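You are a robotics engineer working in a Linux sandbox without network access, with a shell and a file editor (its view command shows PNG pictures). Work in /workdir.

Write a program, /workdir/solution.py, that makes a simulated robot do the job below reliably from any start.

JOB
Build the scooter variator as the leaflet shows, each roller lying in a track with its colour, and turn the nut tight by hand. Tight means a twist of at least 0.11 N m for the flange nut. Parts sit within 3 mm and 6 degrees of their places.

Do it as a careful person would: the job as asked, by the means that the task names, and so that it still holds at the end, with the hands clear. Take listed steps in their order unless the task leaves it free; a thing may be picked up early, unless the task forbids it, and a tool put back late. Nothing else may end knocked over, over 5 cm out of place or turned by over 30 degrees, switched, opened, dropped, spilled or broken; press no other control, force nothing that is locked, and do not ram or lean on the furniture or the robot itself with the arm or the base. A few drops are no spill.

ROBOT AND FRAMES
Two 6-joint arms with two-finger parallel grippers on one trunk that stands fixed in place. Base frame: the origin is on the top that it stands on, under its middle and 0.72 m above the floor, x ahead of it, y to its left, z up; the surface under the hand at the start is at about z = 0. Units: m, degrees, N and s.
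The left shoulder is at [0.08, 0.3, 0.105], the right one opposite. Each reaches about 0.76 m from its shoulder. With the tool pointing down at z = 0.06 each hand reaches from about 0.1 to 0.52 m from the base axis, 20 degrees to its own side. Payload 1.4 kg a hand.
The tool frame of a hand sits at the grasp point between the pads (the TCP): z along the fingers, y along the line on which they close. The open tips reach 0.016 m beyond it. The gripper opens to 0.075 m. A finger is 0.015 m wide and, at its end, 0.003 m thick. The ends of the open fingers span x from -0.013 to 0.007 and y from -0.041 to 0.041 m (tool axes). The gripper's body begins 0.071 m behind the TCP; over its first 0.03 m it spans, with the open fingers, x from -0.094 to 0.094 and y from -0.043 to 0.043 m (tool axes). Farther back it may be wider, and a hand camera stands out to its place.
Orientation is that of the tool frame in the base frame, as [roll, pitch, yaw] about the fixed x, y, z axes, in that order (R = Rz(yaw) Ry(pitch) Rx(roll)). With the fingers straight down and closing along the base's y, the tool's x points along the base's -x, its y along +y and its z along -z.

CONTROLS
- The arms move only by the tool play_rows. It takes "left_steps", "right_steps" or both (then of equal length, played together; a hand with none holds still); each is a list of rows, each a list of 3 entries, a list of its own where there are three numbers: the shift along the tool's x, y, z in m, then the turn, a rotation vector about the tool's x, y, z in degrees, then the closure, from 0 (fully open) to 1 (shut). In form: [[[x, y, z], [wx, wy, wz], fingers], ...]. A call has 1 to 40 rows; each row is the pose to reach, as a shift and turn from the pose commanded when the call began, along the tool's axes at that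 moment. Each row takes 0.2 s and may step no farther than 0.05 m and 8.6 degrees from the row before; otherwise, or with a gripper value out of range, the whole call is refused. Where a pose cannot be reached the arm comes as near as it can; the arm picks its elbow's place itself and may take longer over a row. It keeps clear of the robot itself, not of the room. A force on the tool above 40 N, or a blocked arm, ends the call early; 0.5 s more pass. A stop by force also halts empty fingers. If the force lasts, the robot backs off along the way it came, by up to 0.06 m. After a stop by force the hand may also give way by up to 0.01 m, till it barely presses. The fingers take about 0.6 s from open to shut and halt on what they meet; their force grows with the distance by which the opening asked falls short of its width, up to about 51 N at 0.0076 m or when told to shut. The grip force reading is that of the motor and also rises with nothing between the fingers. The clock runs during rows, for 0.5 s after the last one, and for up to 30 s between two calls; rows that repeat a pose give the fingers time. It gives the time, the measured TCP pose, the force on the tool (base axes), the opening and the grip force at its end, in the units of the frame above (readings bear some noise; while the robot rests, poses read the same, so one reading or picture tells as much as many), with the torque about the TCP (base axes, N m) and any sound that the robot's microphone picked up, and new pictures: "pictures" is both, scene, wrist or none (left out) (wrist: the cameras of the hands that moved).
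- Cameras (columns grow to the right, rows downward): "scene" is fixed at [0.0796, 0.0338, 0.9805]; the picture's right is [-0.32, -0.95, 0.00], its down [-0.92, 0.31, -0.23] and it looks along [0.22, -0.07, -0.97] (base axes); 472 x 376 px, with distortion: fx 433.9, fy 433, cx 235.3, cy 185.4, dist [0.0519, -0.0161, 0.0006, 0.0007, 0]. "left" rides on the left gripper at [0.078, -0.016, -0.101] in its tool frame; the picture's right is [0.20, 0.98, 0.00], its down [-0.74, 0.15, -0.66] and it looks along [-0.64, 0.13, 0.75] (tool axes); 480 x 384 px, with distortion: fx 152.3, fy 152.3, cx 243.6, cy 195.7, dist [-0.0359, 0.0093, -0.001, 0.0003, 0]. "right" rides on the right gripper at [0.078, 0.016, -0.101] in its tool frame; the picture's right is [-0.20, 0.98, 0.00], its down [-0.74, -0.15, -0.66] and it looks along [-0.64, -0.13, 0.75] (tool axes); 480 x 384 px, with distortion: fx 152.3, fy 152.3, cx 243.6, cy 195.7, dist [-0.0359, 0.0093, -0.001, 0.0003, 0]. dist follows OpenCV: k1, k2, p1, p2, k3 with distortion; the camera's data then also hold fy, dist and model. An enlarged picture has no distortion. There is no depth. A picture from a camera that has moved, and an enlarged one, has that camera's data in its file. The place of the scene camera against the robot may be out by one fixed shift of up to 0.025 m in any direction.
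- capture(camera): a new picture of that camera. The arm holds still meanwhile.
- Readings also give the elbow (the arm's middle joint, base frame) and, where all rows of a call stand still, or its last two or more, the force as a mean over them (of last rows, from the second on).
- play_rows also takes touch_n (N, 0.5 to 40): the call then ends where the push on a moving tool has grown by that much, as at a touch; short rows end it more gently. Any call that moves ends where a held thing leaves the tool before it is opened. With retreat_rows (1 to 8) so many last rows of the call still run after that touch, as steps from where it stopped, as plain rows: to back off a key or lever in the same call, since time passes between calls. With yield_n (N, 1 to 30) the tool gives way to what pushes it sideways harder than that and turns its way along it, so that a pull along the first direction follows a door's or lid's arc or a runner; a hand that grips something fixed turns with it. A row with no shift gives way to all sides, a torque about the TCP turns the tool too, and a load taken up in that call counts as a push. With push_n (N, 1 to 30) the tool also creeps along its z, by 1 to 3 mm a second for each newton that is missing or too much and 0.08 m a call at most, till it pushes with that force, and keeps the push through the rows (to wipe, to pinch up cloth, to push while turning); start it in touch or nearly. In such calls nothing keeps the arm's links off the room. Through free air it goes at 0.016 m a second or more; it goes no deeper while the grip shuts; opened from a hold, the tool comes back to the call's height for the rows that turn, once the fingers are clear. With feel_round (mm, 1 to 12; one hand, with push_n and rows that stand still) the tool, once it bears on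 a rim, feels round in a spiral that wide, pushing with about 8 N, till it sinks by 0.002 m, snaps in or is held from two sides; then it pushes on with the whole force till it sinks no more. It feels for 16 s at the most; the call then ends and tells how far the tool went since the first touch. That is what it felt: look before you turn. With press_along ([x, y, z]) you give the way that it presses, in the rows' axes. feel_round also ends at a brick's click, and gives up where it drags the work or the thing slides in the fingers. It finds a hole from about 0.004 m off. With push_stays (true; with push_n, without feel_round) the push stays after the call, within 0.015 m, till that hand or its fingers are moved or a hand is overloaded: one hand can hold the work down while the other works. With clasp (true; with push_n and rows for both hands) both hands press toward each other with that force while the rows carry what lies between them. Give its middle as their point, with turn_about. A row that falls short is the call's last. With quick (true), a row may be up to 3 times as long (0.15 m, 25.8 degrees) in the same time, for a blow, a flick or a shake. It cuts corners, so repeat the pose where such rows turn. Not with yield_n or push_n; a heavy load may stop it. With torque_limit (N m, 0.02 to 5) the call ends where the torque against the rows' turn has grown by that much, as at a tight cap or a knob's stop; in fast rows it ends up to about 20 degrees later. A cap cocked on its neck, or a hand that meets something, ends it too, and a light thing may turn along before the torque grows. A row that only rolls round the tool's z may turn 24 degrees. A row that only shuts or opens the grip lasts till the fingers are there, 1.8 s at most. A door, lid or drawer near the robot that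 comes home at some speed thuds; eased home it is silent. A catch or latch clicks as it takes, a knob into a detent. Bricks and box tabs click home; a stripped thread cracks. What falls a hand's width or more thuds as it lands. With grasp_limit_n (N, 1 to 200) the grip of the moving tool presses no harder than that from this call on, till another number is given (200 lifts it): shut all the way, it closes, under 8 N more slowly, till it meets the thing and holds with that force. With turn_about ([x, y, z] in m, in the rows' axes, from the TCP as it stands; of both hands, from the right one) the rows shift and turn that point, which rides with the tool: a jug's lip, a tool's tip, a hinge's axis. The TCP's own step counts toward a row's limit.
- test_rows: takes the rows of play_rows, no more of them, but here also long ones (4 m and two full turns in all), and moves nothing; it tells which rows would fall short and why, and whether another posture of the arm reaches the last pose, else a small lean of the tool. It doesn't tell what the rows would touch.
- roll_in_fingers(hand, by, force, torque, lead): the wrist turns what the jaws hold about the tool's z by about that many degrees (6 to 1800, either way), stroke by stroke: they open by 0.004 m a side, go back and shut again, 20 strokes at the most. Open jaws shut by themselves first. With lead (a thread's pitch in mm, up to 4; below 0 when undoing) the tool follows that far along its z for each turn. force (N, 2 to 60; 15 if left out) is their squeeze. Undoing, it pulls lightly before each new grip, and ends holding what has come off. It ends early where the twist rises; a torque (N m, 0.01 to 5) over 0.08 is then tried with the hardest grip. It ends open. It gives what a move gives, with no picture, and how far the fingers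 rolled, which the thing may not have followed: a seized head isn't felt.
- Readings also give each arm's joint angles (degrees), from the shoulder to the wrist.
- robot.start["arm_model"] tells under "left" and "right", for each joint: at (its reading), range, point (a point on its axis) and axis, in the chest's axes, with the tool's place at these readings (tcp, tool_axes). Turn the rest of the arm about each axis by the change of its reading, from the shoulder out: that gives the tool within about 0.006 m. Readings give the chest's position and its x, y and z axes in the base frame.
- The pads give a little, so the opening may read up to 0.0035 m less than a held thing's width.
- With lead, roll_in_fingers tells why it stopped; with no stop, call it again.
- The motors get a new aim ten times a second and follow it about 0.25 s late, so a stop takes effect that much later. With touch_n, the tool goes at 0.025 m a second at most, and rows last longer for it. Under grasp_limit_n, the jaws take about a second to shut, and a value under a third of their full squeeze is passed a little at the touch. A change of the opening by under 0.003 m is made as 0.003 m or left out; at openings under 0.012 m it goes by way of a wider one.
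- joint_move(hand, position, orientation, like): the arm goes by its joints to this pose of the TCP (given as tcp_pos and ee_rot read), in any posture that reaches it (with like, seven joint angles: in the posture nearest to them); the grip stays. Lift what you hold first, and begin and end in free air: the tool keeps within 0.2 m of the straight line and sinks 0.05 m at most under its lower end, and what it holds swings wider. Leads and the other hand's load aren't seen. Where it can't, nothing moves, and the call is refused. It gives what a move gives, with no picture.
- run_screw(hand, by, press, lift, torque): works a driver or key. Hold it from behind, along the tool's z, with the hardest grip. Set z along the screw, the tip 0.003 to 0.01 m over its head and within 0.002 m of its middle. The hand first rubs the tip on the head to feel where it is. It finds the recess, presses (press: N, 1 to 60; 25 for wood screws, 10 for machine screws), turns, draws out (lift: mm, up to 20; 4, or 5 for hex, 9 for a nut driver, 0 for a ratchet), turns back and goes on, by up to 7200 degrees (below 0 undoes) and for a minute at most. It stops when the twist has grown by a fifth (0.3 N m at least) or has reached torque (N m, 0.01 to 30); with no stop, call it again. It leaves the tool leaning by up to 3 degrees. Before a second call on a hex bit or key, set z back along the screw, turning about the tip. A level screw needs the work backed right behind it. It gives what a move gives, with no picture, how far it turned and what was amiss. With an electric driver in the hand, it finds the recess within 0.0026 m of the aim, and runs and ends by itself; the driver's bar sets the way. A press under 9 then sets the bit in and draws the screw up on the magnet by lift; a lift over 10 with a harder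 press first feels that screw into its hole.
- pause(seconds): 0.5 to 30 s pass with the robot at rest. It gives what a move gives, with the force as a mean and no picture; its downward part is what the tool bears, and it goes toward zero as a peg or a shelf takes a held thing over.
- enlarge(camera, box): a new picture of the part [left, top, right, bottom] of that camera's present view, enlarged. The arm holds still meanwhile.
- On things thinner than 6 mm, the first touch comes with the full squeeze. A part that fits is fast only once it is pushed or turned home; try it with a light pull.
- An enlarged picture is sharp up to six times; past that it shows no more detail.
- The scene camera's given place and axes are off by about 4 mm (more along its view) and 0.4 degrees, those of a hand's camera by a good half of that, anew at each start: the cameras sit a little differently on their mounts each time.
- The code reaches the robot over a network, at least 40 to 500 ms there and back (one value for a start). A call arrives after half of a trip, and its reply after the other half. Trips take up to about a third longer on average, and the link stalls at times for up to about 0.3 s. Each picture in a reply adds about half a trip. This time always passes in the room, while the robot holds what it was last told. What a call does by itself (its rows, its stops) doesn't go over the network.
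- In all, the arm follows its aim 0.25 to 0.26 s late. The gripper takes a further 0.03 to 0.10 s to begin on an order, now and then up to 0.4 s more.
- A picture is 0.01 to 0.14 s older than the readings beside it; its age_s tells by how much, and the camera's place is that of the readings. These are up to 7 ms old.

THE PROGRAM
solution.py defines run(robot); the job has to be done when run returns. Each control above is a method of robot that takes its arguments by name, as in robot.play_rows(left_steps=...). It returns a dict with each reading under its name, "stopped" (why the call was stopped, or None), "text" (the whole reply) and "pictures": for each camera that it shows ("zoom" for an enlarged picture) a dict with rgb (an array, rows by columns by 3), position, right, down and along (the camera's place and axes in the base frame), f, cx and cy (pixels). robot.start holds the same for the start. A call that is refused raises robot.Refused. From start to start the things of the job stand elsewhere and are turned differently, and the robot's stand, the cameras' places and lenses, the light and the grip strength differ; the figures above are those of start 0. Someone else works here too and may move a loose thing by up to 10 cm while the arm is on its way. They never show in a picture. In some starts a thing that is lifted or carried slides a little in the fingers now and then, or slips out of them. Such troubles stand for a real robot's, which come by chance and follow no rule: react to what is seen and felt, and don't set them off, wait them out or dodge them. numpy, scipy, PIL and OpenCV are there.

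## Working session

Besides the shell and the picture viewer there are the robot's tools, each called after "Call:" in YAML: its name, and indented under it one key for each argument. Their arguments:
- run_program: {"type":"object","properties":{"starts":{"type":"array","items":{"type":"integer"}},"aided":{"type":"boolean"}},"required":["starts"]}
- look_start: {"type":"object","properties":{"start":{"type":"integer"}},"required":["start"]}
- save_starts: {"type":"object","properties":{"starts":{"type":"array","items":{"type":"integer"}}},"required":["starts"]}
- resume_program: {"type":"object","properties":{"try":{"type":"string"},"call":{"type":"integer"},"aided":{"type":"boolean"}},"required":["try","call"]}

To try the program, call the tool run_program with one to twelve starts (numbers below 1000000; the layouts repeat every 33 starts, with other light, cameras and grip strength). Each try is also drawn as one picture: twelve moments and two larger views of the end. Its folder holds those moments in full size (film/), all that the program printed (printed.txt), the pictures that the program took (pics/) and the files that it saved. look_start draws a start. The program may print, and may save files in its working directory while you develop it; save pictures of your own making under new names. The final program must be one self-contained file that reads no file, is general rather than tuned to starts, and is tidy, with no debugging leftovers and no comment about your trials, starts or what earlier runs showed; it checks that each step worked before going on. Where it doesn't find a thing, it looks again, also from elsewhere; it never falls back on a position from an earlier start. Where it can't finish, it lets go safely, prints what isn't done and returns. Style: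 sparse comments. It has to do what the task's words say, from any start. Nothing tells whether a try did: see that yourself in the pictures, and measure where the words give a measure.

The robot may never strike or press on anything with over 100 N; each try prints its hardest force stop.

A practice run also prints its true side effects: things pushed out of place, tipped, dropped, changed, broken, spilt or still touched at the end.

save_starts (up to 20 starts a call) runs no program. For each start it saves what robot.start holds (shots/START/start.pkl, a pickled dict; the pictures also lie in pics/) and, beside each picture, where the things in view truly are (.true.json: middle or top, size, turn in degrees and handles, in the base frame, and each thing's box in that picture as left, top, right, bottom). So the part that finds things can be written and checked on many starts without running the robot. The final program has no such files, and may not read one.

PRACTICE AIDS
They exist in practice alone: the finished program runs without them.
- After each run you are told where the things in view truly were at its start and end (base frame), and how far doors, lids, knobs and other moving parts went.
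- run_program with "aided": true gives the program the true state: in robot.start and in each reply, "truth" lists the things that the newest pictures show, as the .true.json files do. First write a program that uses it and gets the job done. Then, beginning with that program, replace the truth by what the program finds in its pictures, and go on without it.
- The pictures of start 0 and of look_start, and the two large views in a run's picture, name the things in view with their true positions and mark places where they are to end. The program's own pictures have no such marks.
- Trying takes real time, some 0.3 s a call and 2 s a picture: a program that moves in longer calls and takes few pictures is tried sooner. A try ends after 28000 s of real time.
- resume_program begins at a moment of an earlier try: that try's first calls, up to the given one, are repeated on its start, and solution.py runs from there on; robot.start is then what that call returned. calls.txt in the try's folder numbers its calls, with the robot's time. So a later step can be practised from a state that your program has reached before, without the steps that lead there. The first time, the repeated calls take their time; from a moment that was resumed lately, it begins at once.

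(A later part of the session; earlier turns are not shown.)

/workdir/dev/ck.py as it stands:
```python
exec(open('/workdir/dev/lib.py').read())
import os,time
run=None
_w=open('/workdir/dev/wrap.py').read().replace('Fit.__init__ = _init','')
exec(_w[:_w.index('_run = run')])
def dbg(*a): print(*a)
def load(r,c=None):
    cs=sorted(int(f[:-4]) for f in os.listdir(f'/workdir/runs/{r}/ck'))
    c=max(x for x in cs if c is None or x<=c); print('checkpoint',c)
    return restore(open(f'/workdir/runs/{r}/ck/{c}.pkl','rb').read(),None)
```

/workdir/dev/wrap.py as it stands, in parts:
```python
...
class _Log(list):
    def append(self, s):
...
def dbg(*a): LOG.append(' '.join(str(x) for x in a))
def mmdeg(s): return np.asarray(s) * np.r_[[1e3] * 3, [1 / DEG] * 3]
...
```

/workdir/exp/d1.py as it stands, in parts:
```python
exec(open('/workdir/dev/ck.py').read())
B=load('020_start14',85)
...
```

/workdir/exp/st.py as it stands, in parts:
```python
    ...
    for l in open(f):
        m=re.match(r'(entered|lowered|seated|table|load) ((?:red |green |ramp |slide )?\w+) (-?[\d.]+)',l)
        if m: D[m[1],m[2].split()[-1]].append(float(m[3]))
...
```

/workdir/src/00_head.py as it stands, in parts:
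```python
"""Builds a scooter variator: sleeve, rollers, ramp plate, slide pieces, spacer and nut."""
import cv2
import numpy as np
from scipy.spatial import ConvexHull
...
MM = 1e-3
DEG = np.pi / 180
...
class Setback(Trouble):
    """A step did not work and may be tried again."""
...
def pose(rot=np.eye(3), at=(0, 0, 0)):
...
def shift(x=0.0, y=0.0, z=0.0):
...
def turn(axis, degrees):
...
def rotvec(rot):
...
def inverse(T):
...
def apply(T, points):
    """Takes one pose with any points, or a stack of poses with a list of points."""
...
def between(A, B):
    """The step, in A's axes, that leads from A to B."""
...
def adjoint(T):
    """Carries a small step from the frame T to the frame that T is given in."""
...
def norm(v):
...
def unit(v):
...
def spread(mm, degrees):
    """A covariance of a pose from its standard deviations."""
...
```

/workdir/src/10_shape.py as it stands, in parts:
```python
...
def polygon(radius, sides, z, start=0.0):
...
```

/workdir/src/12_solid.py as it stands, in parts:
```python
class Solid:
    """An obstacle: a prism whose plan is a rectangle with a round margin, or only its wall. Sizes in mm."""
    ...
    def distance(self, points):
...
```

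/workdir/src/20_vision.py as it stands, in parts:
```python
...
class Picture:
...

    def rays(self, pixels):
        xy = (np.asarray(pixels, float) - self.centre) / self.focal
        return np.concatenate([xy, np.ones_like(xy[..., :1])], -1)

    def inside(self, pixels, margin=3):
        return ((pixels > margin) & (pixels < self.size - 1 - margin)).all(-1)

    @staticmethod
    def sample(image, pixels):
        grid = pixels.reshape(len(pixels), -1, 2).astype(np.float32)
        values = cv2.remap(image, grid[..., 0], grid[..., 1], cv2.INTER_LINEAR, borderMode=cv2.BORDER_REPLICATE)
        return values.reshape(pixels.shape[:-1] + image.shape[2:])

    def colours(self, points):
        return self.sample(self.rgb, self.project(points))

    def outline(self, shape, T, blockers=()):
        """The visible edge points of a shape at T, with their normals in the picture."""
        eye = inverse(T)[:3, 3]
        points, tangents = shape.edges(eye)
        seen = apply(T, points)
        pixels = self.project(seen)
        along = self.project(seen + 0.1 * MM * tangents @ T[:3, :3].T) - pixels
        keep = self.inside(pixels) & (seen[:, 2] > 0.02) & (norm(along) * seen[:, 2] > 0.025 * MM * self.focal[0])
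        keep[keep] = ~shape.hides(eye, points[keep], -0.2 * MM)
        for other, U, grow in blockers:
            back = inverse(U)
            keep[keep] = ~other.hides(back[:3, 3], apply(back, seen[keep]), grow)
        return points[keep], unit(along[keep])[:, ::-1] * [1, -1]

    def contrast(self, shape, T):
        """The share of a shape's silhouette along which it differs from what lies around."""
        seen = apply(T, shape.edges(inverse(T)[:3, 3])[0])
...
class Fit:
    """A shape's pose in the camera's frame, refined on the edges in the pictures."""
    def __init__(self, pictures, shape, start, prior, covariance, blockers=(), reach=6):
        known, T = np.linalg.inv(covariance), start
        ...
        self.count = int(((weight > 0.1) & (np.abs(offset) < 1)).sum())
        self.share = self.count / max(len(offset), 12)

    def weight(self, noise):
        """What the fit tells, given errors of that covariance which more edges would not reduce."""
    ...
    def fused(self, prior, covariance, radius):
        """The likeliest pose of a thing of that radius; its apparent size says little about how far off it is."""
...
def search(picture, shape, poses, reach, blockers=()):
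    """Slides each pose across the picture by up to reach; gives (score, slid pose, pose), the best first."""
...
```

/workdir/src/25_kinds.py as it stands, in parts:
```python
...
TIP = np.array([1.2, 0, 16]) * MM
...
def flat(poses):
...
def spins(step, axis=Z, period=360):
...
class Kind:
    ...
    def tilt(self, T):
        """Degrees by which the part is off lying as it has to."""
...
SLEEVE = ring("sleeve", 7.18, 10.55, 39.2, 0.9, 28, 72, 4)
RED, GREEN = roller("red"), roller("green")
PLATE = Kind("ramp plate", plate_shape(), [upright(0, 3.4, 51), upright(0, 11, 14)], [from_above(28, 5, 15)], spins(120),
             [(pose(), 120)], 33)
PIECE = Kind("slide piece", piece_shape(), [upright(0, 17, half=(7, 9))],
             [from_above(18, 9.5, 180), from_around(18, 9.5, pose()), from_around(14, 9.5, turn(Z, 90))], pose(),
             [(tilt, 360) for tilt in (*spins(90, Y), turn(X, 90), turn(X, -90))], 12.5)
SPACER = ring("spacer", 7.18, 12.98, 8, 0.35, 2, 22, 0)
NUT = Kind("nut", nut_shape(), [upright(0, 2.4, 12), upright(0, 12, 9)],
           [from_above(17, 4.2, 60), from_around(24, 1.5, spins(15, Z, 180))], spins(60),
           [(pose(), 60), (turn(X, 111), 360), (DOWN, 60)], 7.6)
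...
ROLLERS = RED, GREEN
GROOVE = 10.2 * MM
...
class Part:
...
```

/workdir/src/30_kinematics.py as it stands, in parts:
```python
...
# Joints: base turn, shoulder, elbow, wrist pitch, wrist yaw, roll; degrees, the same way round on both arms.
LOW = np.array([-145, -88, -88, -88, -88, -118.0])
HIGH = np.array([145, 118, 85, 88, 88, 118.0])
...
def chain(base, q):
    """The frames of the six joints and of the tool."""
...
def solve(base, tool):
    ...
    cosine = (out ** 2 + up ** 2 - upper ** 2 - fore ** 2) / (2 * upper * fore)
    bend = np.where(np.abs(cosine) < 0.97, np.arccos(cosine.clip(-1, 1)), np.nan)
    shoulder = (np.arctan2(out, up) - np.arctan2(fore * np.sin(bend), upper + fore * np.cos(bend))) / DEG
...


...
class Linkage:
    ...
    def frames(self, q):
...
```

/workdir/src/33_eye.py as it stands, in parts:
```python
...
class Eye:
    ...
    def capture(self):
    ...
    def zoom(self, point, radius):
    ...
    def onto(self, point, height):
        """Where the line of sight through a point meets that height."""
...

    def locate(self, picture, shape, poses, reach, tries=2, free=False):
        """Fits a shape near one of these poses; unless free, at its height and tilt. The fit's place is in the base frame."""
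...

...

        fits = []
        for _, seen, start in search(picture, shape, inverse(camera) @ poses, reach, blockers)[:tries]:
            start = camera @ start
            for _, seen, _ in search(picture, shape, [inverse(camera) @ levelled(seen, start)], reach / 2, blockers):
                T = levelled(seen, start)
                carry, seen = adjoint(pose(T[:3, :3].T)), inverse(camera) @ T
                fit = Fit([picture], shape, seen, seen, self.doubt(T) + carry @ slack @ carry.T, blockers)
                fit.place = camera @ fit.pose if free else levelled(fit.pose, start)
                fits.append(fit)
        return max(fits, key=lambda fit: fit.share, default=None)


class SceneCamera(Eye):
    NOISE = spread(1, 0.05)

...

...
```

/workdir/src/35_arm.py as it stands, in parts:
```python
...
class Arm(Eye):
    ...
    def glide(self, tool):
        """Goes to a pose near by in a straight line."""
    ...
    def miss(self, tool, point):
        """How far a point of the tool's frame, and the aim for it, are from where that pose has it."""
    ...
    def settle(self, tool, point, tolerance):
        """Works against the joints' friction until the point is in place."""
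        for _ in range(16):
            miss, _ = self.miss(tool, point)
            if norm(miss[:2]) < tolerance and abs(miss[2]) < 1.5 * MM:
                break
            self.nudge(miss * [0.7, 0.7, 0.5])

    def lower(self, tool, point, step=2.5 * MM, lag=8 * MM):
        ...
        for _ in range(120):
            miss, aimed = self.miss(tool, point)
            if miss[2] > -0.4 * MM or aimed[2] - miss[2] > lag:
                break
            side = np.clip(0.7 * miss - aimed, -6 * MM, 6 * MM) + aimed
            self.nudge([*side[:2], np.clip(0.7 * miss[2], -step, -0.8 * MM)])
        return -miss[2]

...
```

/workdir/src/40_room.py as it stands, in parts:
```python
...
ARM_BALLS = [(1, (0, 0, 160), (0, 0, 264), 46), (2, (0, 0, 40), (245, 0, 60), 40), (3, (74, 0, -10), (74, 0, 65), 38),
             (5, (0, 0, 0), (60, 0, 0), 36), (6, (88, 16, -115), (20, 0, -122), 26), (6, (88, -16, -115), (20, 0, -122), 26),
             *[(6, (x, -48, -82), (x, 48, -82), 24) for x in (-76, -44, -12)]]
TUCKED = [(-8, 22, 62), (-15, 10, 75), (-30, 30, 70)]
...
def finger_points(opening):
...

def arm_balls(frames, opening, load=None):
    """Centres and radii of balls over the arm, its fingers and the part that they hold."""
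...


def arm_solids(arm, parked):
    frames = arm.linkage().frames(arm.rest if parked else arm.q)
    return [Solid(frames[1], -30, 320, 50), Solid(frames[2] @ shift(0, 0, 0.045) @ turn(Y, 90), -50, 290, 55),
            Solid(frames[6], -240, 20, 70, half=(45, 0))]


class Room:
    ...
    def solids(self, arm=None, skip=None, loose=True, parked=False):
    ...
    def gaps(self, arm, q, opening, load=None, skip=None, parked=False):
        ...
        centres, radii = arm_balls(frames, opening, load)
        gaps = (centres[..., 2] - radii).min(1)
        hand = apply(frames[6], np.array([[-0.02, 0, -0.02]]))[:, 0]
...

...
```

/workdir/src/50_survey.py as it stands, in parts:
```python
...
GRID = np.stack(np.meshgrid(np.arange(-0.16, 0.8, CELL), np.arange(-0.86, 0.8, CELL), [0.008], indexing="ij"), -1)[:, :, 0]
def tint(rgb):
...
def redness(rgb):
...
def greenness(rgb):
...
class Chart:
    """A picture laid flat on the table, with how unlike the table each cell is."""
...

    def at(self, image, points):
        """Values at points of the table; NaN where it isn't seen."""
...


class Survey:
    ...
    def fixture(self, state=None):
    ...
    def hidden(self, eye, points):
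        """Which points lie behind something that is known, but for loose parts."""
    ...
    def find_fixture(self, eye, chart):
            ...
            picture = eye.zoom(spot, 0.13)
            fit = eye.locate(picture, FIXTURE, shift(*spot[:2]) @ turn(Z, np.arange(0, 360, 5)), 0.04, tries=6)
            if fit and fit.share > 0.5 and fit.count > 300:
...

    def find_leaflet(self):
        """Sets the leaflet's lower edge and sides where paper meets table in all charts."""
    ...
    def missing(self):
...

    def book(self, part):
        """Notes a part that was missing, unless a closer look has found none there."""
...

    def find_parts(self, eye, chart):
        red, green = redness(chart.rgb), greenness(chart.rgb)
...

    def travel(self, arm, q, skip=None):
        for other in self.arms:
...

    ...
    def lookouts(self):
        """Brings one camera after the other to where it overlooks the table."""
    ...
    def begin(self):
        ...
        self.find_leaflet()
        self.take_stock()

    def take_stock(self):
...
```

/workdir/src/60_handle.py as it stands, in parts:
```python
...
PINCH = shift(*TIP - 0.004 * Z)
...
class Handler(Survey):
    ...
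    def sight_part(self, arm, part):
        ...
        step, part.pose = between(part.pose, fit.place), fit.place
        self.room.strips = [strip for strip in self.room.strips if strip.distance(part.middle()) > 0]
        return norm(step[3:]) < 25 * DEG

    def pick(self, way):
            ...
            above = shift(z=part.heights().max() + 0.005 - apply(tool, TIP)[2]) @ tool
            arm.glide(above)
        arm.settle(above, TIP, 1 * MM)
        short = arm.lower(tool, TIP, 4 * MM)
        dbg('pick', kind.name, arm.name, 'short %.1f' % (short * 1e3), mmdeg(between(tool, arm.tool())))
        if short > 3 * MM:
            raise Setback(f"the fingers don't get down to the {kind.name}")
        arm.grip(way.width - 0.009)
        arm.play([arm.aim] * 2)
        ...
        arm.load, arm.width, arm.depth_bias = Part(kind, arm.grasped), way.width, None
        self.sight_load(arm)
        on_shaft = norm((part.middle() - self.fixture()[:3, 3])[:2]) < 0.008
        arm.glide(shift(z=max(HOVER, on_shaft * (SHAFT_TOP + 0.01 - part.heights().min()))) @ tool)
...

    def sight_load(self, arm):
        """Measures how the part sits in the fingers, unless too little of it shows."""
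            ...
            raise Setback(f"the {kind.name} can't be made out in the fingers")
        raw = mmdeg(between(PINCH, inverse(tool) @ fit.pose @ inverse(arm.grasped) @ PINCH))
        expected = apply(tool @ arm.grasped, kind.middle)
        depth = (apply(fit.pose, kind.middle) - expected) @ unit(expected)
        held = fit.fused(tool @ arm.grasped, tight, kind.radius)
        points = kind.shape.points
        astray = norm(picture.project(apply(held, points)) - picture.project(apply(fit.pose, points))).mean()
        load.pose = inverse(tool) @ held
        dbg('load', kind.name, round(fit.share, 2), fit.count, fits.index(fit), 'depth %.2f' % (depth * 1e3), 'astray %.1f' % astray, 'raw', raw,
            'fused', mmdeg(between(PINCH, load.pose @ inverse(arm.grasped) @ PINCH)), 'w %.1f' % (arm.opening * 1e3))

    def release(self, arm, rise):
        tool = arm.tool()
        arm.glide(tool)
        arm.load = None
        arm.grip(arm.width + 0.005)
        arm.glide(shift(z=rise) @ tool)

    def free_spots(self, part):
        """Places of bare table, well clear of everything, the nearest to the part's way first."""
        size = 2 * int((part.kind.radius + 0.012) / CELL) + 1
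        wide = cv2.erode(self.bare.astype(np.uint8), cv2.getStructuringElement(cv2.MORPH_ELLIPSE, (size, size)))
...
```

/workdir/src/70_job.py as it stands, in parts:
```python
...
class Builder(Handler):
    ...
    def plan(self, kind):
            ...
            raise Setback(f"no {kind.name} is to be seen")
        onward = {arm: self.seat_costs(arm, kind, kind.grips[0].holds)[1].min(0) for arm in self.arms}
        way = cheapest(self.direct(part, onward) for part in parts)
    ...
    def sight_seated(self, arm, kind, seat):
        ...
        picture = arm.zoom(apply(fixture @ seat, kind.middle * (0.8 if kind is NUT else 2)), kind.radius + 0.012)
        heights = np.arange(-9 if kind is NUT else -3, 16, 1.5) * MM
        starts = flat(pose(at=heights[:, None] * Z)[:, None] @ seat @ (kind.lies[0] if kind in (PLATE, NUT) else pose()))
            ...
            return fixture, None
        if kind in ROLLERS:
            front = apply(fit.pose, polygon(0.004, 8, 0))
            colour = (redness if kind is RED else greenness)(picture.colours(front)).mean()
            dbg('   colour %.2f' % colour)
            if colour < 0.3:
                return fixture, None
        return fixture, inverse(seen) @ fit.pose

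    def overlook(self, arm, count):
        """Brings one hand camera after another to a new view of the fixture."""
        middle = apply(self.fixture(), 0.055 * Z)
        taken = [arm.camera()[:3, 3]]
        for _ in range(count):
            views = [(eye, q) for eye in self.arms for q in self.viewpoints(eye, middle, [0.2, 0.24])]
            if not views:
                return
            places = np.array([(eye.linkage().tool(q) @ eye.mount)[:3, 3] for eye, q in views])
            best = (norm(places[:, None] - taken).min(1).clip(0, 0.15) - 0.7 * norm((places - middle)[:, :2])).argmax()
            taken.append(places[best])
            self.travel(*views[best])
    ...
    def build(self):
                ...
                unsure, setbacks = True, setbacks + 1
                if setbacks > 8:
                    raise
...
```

Call:
resume_program:
  try: "020_start7"
  call: 533

```text
start 7: the program ran to its end; ended at 663 s after 251 calls; force stops 0; side effects: none; picture: runs/021_start7/film.png
truly, at the start (base frame, m): long steel sleeve middle [0.255, -0.253, 0.019], turned 118.0 degrees; red roller middle [0.147, 0.19, 0.019], turned -176.0 degrees; red roller middle [0.151, 0.136, 0.019], turned -176.0 degrees; red roller middle [0.154, 0.081, 0.019], turned -176.0 degrees; green roller middle [0.382, 0.308, 0.019], turned -173.0 degrees; green roller middle [0.389, 0.253, 0.019], turned -173.0 degrees; green roller middle [0.396, 0.198, 0.019], turned -173.0 degrees; notched ramp plate middle [0.431, -0.347, 0.006], turned 72.0 degrees; white slide piece middle [0.337, -0.318, 0.009], turned 20.0 degrees; white slide piece middle [0.105, -0.19, 0.009], turned -167.0 degrees; white slide piece middle [0.162, -0.332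, 0.009], turned -88.0 degrees; short black spacer middle [0.413, -0.116, 0.004], turned -96.0 degrees; flange nut middle [0.323, -0.123, 0.006], turned -121.0 degrees; grooved roller strip middle [0.389, 0.253, 0.006], turned -83.0 degrees; grooved roller strip middle [0.15, 0.136, 0.006], turned -86.0 degrees; leaflet middle [0.576, 0.019, 0.133], turned -83.0 degrees
truly, at the end (base frame, m): green roller middle [0.295, 0.024, 0.053], turned -90.0 degrees; green roller middle [0.274, -0.012, 0.053], turned 30.0 degrees; green roller middle [0.315, -0.012, 0.053], turned -30.0 degrees; notched ramp plate middle [0.295, 0.0, 0.068], turned 150.0 degrees; white slide piece middle [0.316, -0.036, 0.067], turned -60.0 degrees; white slide piece middle [0.105, -0.19, 0.009], turned -167.0 degrees; white slide piece middle [0.162, -0.332, 0.009], turned -88.0 degrees; short black spacer middle [0.413, -0.116, 0.004], turned -96.0 degrees; flange nut middle [0.323, -0.123, 0.006], turned -121.0 degrees; leaflet middle [0.576, 0.019, 0.133], turned -83.0 degrees; grooved roller strip middle [0.15, 0.136, 0.006], turned -86.0 degrees; grooved roller strip middle [0.389, 0.253, 0.006], turned -83.0 degrees
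{'stopped': None, 'text': 'every row is in reach', 'every row is in reach': '', 'pictures': {}}
```

```bash
cd /workdir; export OMP_NUM_THREADS=1; ls runs/021_start7; cat > exp/d2.py <<'E'
exec(open('/workdir/dev/ck.py').read())
import collections,re
out=pickle.load(open('/workdir/runs/021_start7/tr.pkl','rb'))
print(len(out))
C=collections.Counter(re.sub(r'-?[\d.]+','N',t['text'])[:260] for q,t in out)
for k,v in C.most_common(10): print(v,k)
E
python exp/d2.py
```

```text
calls.txt
film
film.png
pics
printed.txt
solution.py
tr.pkl
248
132 every row is in reach
27 right hand would fall short: row N, N (row N: the arm would meet the robot's body; short by N m and N degrees; no clear posture reaches the last pose from here; it does with the tool turned by [N, N, N] degrees about the base axes)
19 right hand would fall short: row N (row N: the arm would meet the robot's body; short by N m and N degrees; no clear posture reaches the last pose from here; it does with the tool turned by [N, N, N] degrees about the base axes)
18 right hand would fall short: row N, N, N (row N: joint N at its end (N is at the shoulder); short by N m and N degrees; another posture of the arm reaches the last pose)
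15 right hand would fall short: row N, N (row N: the arm would meet the robot's body; short by N m and N degrees; no clear posture reaches the last pose from here)
10 right hand would fall short: row N, N, N (row N: joint N at its end (N is at the shoulder); short by N m and N degrees; no clear posture reaches the last pose from here; it does with the tool turned by [N, N, N] degrees about the base axes)
9 right hand would fall short: row N, N, N (row N: joint N at its end (N is at the shoulder); short by N m and N degrees; no clear posture reaches the last pose from here)
5 right hand would fall short: row N (row N: the arm would meet the robot's body; short by N m and N degrees; no clear posture reaches the last pose from here)
3 right hand would fall short: row N, N (row N: joint N at its end (N is at the shoulder); short by N m and N degrees; another posture of the arm reaches the last pose)
2 right hand would fall short: row N (row N: joint N at its end (N is at the shoulder); short by N m and N degrees; another posture of the arm reaches the last pose)
```

```bash
cd /workdir && export OMP_NUM_THREADS=1; cat > exp/d2.py <<'E'
exec(open('/workdir/dev/ck.py').read())
import re
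out=pickle.load(open('/workdir/runs/021_start7/tr.pkl','rb'))
B=load('020_start7',533); a=B.arms[1]
rows=[]
for q,t in out:
    body="robot's body" in t['text']; ok='every row' in t['text']
    if not(body or ok): continue
    F=chain(a.base,q); c,r=arm_balls(F,.037)
    n=len(finger_points(.037))+sum(2+int(norm(np.subtract(x,y))/rad) for f,x,y,rad in ARM_BALLS[:2])
    hand=np.r_[np.arange(len(finger_points(.037))),np.arange(n,len(c))]
    g1=(B.room.stand[5].distance(c)-r).min()
    g2=(Solid(F[1],-30,300,45).distance(c[hand])-r[hand]).min()
    g3=(B.room.stand[6].distance(c)-r).min()
    g4=min((s.distance(c)-r).min() for s in B.room.stand[:3])
    rows.append([body,g1*1e3,g2*1e3,g3*1e3,g4*1e3,norm((F[6][:3,3]-a.base[:3,3])[:2])*1e3])
R=np.array(rows); g=np.minimum(R[:,1],R[:,2])
for lo in range(-60,70,8):
    m=(g>=lo)&(g<lo+8); print(lo,'ok',int((R[m,0]==0).sum()),'body',int(R[m,0].sum()))
b=R[R[:,0]==1]; print(b[np.argsort(-np.minimum(b[:,1],b[:,2]))][:22].round())
q=np.array([61.33,-34.27,59.74,58.24,4.01,47.34]); F=chain(a.base,q); c,r=arm_balls(F,.029); print((B.room.stand[5].distance(c)-r).min(),(Solid(F[1],-30,300,45).distance(c[hand])-r[hand]).min())
E
python exp/d2.py
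```

```text
checkpoint 533
-60 ok 0 body 9
-52 ok 1 body 9
-44 ok 0 body 13
-36 ok 2 body 12
-28 ok 4 body 7
-20 ok 5 body 14
-12 ok 12 body 2
-4 ok 16 body 1
4 ok 13 body 0
12 ok 14 body 0
20 ok 12 body 0
28 ok 16 body 0
36 ok 14 body 0
44 ok 10 body 0
52 ok 12 body 0
60 ok 1 body 0
68 ok 0 body 0
[[  1.  12.   3.  -0. 140. 113.]
 [  1.   2. -10.  10.  57.  95.]
 [  1. -11.   1.  20. 120. 174.]
 [  1.  -2. -12.  30. 172.  89.]
 [  1. -13. -12.  21. 155.  93.]
 [  1. -14. -11.  25.  66. 138.]
 [  1.   8. -14.  10. 168.  95.]
 [  1. -16.  -4.  35.  90. 199.]
 [  1. -16. -10.  45. 138. 114.]
 [  1.  26. -17.  32. 111. 100.]
 [  1. -12. -17.  45. 148. 103.]
 [  1. -17. -18.  49. 155. 102.]
 [  1.   6. -18.  45. 136. 108.]
 [  1.   5. -19.   1. 162.  93.]
 [  1. -19. -17.  12.  81. 107.]
 [  1. -19. -19.  58. 141. 147.]
 [  1.  12. -19.  36. 149.  90.]
 [  1.  -9. -20.  33. 159. 101.]
 [  1. -23. -20.  33. 117.  99.]
 [  1.   5. -23.   8.  56. 102.]
 [  1. -21. -25.  32. 156.  99.]
 [  1. -25. -24.  18. 134. 100.]]
0.001321693854300747 -0.018750340159911706
```

```bash
cd /workdir && cat > dev/ed.py <<'E'
def sub(p,a,b):
    p='/workdir/src/'+p; s=open(p).read(); assert s.count(a)==1,(p,s.count(a),a); open(p,'w').write(s.replace(a,b))
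def span(p,a,b,new):
    """replace from marker a up to (not including) marker b"""
    p='/workdir/src/'+p; s=open(p).read(); i=s.index(a); j=s.index(b,i) if b else len(s); open(p,'w').write(s[:i]+new+s[j:])
E
python - <<'E'
exec(open('/workdir/dev/ed.py').read())
sub('20_vision.py','''        self.share = self.count / max(len(offset), 12)
''','''        self.share = self.count / max(len(offset), 12)
        self.merit = self.count - 0.45 * max(len(offset), 12)
''')
sub('30_kinematics.py','LOW = np.array([-145, -88, -88,','LOW = np.array([-145, -88, -58,')
sub('30_kinematics.py','np.abs(cosine) < 0.97','np.abs(cosine) < 1')
span('33_eye.py','    def locate(','class SceneCamera','''    def locate(self, picture, shape, groups, reach, tries=2, free=False):
        """Fits a shape near the likeliest poses of each group; unless free, at their height and tilt.

        Gives the best fit, with its place in the base frame."""
        camera, blockers, middle = self.camera(), self.blockers(), shape.points.mean(0)
        slack = spread([10, 10, 6], 12) if free else spread([10, 10, 0.3], [0.3, 0.3, 10])

        def levelled(seen, start):
            T = camera @ seen
            rot = turn(Z, rotvec(T @ inverse(start))[2] / DEG) @ pose(start[:3, :3])
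            return shift(*self.onto(apply(T, middle), apply(start, middle)[2]) - apply(rot, middle)) @ rot

        fits = []
        for _, seen, start in [r for poses in groups for r in search(picture, shape, inverse(camera) @ poses, reach, blockers)[:tries]]:
            start = camera @ start
            for _, seen, _ in search(picture, shape, [inverse(camera) @ levelled(seen, start)], reach / 2, blockers):
                T = levelled(seen, start)
                carry, seen = adjoint(pose(T[:3, :3].T)), inverse(camera) @ T
                fit = Fit([picture], shape, seen, seen, self.doubt(T) + carry @ slack @ carry.T, blockers)
                fit.place = camera @ fit.pose if free else levelled(fit.pose, start)
                fits.append(fit)
        return max(fits, key=lambda fit: fit.merit, default=None)


''')
sub('35_arm.py','''            miss, _ = self.miss(tool, point)
            if norm(miss[:2]) < tolerance and abs(miss[2]) < 1.5 * MM:
                break
''','''            miss, aimed = self.miss(tool, point)
            if norm(miss[:2]) < tolerance and abs(miss[2]) < 1.5 * MM:
                break
            if norm(miss - aimed) > 0.022:
                raise Setback(f"something holds the {self.name} hand up")
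''')
span('40_room.py','def arm_balls(','def arm_solids','''def balls(frames, rows):
    centres, radii = [], []
    for frame, a, b, radius in rows:
        row = np.linspace(a, b, 2 + int(norm(np.subtract(a, b)) / radius)) * MM
        centres.append(apply(frames[frame], row))
        radii.append(np.full(len(row), (radius + 3) * MM))
    return np.concatenate(centres, -2), np.concatenate(radii)


def arm_balls(frames, opening, load=None):
    """Centres and radii of balls over the arm, its fingers and the part that they hold."""
    centres, radii = balls(frames, ARM_BALLS + HAND_BALLS)
    fingers = finger_points(opening)
    held = apply(load.pose, load.kind.shape.points[::4]) if load else np.zeros((0, 3))
    centres = np.concatenate([centres, apply(frames[6], np.vstack([fingers, held]))], -2)
    return centres, np.r_[radii, 0.05 * (TIP[2] - fingers[:, 2]), np.zeros(len(held))]


def own_gaps(frames):
    """How far the hand is from its own upper arm."""
    centres, radii = balls(frames, HAND_BALLS)
    out, axis = centres - frames[1][:, None, :3, 3], frames[1][:, None, :3, 2]
    along = (out * axis).sum(-1, keepdims=True).clip(0, 0.264)
    return (norm(out - along * axis) - radii).min(1) - 0.045


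''')
sub('40_room.py','''(5, (0, 0, 0), (60, 0, 0), 36), (6, (88, 16, -115), (20, 0, -122), 26), (6, (88, -16, -115), (20, 0, -122), 26),
             *[(6, (x, -48, -82), (x, 48, -82), 24) for x in (-76, -44, -12)]]''','''(5, (0, 0, 0), (60, 0, 0), 36)]
HAND_BALLS = [(6, (88, y, -115), (20, 0, -122), 26) for y in (-16, 16)] + [(6, (x, -48, -82), (x, 48, -82), 24) for x in (-76, -44, -12)]''')
sub('40_room.py','gaps = (centres[..., 2] - radii).min(1)','gaps = np.minimum((centres[..., 2] - radii).min(1), own_gaps(frames))')
sub('40_room.py','Solid(frames[1], -30, 320, 50)','Solid(frames[1], -30, 320, 60)')

sub('50_survey.py','''    def at(self, image, points):''','''    def table_around(self, spot, radius):
        """The share of a circle round the spot that shows bare table."""
        return 1 - np.nan_to_num(self.at(self.odd, spot + polygon(radius, 16, 0)), nan=0.5).mean()

    def at(self, image, points):''')
sub('50_survey.py','shift(*spot[:2]) @ turn(Z, np.arange(0, 360, 5)), 0.04, tries=6)','[shift(*spot[:2]) @ spins(5)], 0.04, tries=6)')
span('50_survey.py','    @staticmethod\n    def lying_at','    def book','''    @staticmethod
    def lying_at(eye, spot, kind, levels, tipped=True):
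        """A part's poses in each of its lies, on tops of these heights, on the line of sight through a spot."""
        return [shift(*eye.onto(spot, level + apply(lie[0], kind.middle)[2])[:2], level) @ lie
                for level in levels for lie in kind.lies[:None if tipped else 1]]

    def identify(self, eye, picture, spot, kinds, levels, tipped=True):
        """The part that shows best at a spot, or None."""
        best = 0, None
        for kind in kinds:
            fit = eye.locate(picture, kind.shape, self.lying_at(eye, spot, kind, levels, tipped), 0.008 + kind.radius / 2)
            if fit and fit.share > 0.5: dbg('ident', eye.name, kind.name, '%.2f' % fit.share, 'contrast %.2f' % picture.contrast(kind.shape, fit.pose), 'tilt', kind.tilt(fit.place).round(), apply(fit.place, kind.middle) * 1e3)
            if fit and fit.merit > best[0]:
                strict = 0.1 * (kind.tilt(fit.place) > 45)
                if fit.share > 0.56 + strict and picture.contrast(kind.shape, fit.pose) > (0.6 if kind is SLEEVE else 0.74) + strict:
                    best = fit.merit, Part(kind, fit.place)
        return best[1]

''')
span('50_survey.py','    def find_parts','    def travel','''    def find_parts(self, eye, chart, tipped):
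        red, green = redness(chart.rgb), greenness(chart.rgb)
        brass = np.clip((-tint(chart.rgb)[..., 1] - 0.25) / 0.2, 0, 1) * (1 - green) * (1 - red)
        for image, size, kinds in [(red, 0.01, [RED]), (green, 0.01, [GREEN]), (brass, 0.045, [PLATE]),
                                   (chart.odd, 0.01, [SLEEVE, PIECE, SPACER, NUT])]:
            spots, misses = chart.spots(image, size, 0.255), 0
            spots = spots[(np.min([norm((spots - arm.base[:3, 3])[:, :2]) for arm in self.arms], 0) < 0.62) & (spots[:, 0] > -0.04)]
            for spot in spots[~self.hidden(eye, spots)]:
                wanted = [kind for kind in kinds if kind in self.missing()]
                if not wanted or misses >= 6:
                    break
                known = [s for part in self.room.loose for s in part.solids()] + self.room.strips * (len(kinds) > 1)
                ray = np.array([eye.onto(spot, z) for z in np.arange(0.002, 0.04, 0.004)])
                if any(s.distance(ray).min() < 0.004 for s in known) or chart.table_around(spot, size + 0.035) < 0.3:
                    continue
                clear = chart.table_around(spot, size + 0.008) > 0.4
                level = GROOVE if kinds[0] in ROLLERS and not clear else 0
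                part = self.identify(eye, eye.zoom(spot, kinds[0].radius + 0.022), spot, wanted, [level], tipped and (clear or level))
                misses += part is None
                if part:
                    self.book(part)

''')
span('50_survey.py','        self.take_stock()\n',None,'''        self.take_stock(tipped=False)

    def take_stock(self, tipped=True):
        """Forgets the parts whose places show bare table, and looks for all that are missing."""
        self.bare = np.zeros(GRID.shape[:2], bool)
        for eye in self.lookouts():
            chart = Chart(eye.capture(), eye.camera())
            self.bare |= chart.valid & (chart.odd < 0.3)
            if self.room.leaflet is None:
                self.charts.append((chart, eye.camera()[:3, 3]))
                self.find_leaflet()
            if eye is self.scene:
                self.room.loose = [part for part in self.room.loose if chart.table_around(eye.onto(part.middle(), 0.008), 0.008) < 0.9]
            self.find_parts(eye, chart, tipped)
            if not self.missing():
                break
''')
span('60_handle.py','        fits = []\n        for poses, free','        self.room.strips = [strip','''        fits = []
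        for groups, free, credit in ([near], False, 1), (lies, False, 0.85), ([near] + lies, True, 0.7):
            if not free or all(fit.share < 0.72 for _, fit in fits):
                fit = arm.locate(picture, kind.shape, groups, reach, free=free)
                fits += [(credit * fit.merit, fit)] if fit and fit.share > 0.55 else []
        dbg('table', kind.name, *['%.2f/%d' % (f.share, m) for m, f in fits])
        if not fits:
            self.room.loose.remove(part)
            self.absent.append(part)
            raise Setback(f"the {kind.name} is not where it was")
        fit = max(fits, key=lambda f: f[0])[1]
        dbg('   moved', mmdeg(between(part.pose, fit.place)), 'contrast %.2f' % picture.contrast(kind.shape, fit.pose), 'tilt', kind.tilt(fit.place).round(), apply(fit.place, kind.middle) * 1e3)
        step, part.pose = between(part.pose, fit.place), fit.place
''')
span('60_handle.py','        raw = mmdeg(between(PINCH','    def release','''        raw = mmdeg(between(PINCH, inverse(tool) @ fit.pose @ inverse(arm.grasped) @ PINCH))
        prior = tool @ arm.grasped
        sight = unit(apply(prior, kind.middle))
        depth = (apply(fit.pose, kind.middle) - apply(prior, kind.middle)) @ sight
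        if arm.depth_bias is None:
            held = fit.fused(prior, tight, kind.radius)
            arm.grasped, arm.depth_bias = inverse(tool) @ held, (apply(fit.pose, kind.middle) - apply(held, kind.middle)) @ sight
        else:
            fit.pose = shift(*-arm.depth_bias * sight) @ fit.pose
            held = fit.fused(prior, slack, kind.radius)
            if norm(apply(held, kind.shape.points) - apply(prior, kind.shape.points)).mean() > 1.5 * MM:
                dbg('SLID', kind.name, mmdeg(between(PINCH, inverse(tool) @ held @ inverse(arm.grasped) @ PINCH)))
                arm.grasped = inverse(tool) @ held
            else:
                held = fit.fused(prior, tight, kind.radius)
        load.pose = inverse(tool) @ held
        dbg('load', kind.name, round(fit.share, 2), fit.count, fits.index(fit), 'depth %.2f' % ((depth - arm.depth_bias) * 1e3), 'astray %.1f' % (norm(apply(fit.fused(prior, slack, kind.radius), kind.shape.points) - apply(prior, kind.shape.points)).mean() * 1e3), 'raw', raw,
            'fused', mmdeg(between(PINCH, load.pose @ inverse(prior) @ tool @ PINCH)), 'w %.1f' % (arm.opening * 1e3))

''')
sub('60_handle.py','''        self.sight_load(arm)
        tool = shift(z=-Part''','''        with suppress(Setback):
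            self.sight_load(arm)
        tool = shift(z=-Part''')
sub('00_head.py','import cv2\n','from contextlib import suppress\n\nimport cv2\n')
sub('70_job.py','''        onward = {arm''','''        parts = [part for part in parts if norm((part.middle() - self.fixture()[:3, 3])[:2]) < 0.06] or parts
        onward = {arm''')
sub('70_job.py','''                break
            arm.glide(above)
            arm.settle(above, foot, 0.4 * MM)
        return tool
''','''                break
            arm.glide(above)
            arm.settle(above, foot, 0.4 * MM)
        if norm(arm.miss(above, foot)[0][:2]) > 1.5 * MM:
            raise Setback(f"the {kind.name} doesn't line up with its seat")
        return tool
''')
span('70_job.py','        heights = np.arange(-9','    def overlook','''        if kind in ROLLERS:
            starts, doubt = seat @ pose(at=[(x * MM, 0, 0) for x in (-2, 0, 2)]), spread([2, 0.7, 0.5], 3)
        else:
            heights = pose(at=np.arange(-9 if kind is NUT else -3, 16, 1.5)[:, None] * MM * Z)
            starts = flat(heights[:, None] @ seat @ (kind.lies[0] if kind in (PLATE, NUT) else pose()))
            doubt = spread([0.4, 0.4, 2.5], [2, 2, 6])
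        fits = [Fit([picture], kind.shape, T, T, doubt, blockers) for _, _, T in search(picture, kind.shape, seen @ starts, 0.001, blockers)[:3]]
        fit = max(fits, key=lambda f: f.merit, default=None)
        if fit: dbg('seated', kind.name, round(fit.share, 2), fit.count, mmdeg(between(seat, inverse(seen) @ fit.pose)), (inverse(seen) @ fit.pose)[:3, 3] * 1e3, 'tilt %.1f' % kind.tilt(inverse(seen) @ fit.pose))
        if fit is None or fit.share < 0.55:
            return fixture, None
        if kind in ROLLERS:
            colour = (redness if kind is RED else greenness)(picture.colours(apply(fit.pose, polygon(0.005, 12, 0)))).mean()
            dbg('   colour %.2f' % colour)
            if colour < 0.25:
                return fixture, None
        return fixture, inverse(seen) @ fit.pose

''')
sub('70_job.py','if setbacks > 8:','if setbacks > 10:')
E
sed -i "s/'SETBACK\\\\|BLOCKED/'SETBACK\\\\|SLID\\\\|BLOCKED/" dev/sb.sh; cat dev/sb.sh; ./mk.sh
```

```text
#!/bin/bash
# sb.sh RUNDIR [before]
grep -v '^fit\|^ident\|^CHECK\|^twist\|^stroke' runs/$1/log.txt | cut -c1-${3:-170} | grep -B${2:-4} 'SETBACK\|SLID\|BLOCKED\|NOT HOME\|Traceback\|RELAY'
```

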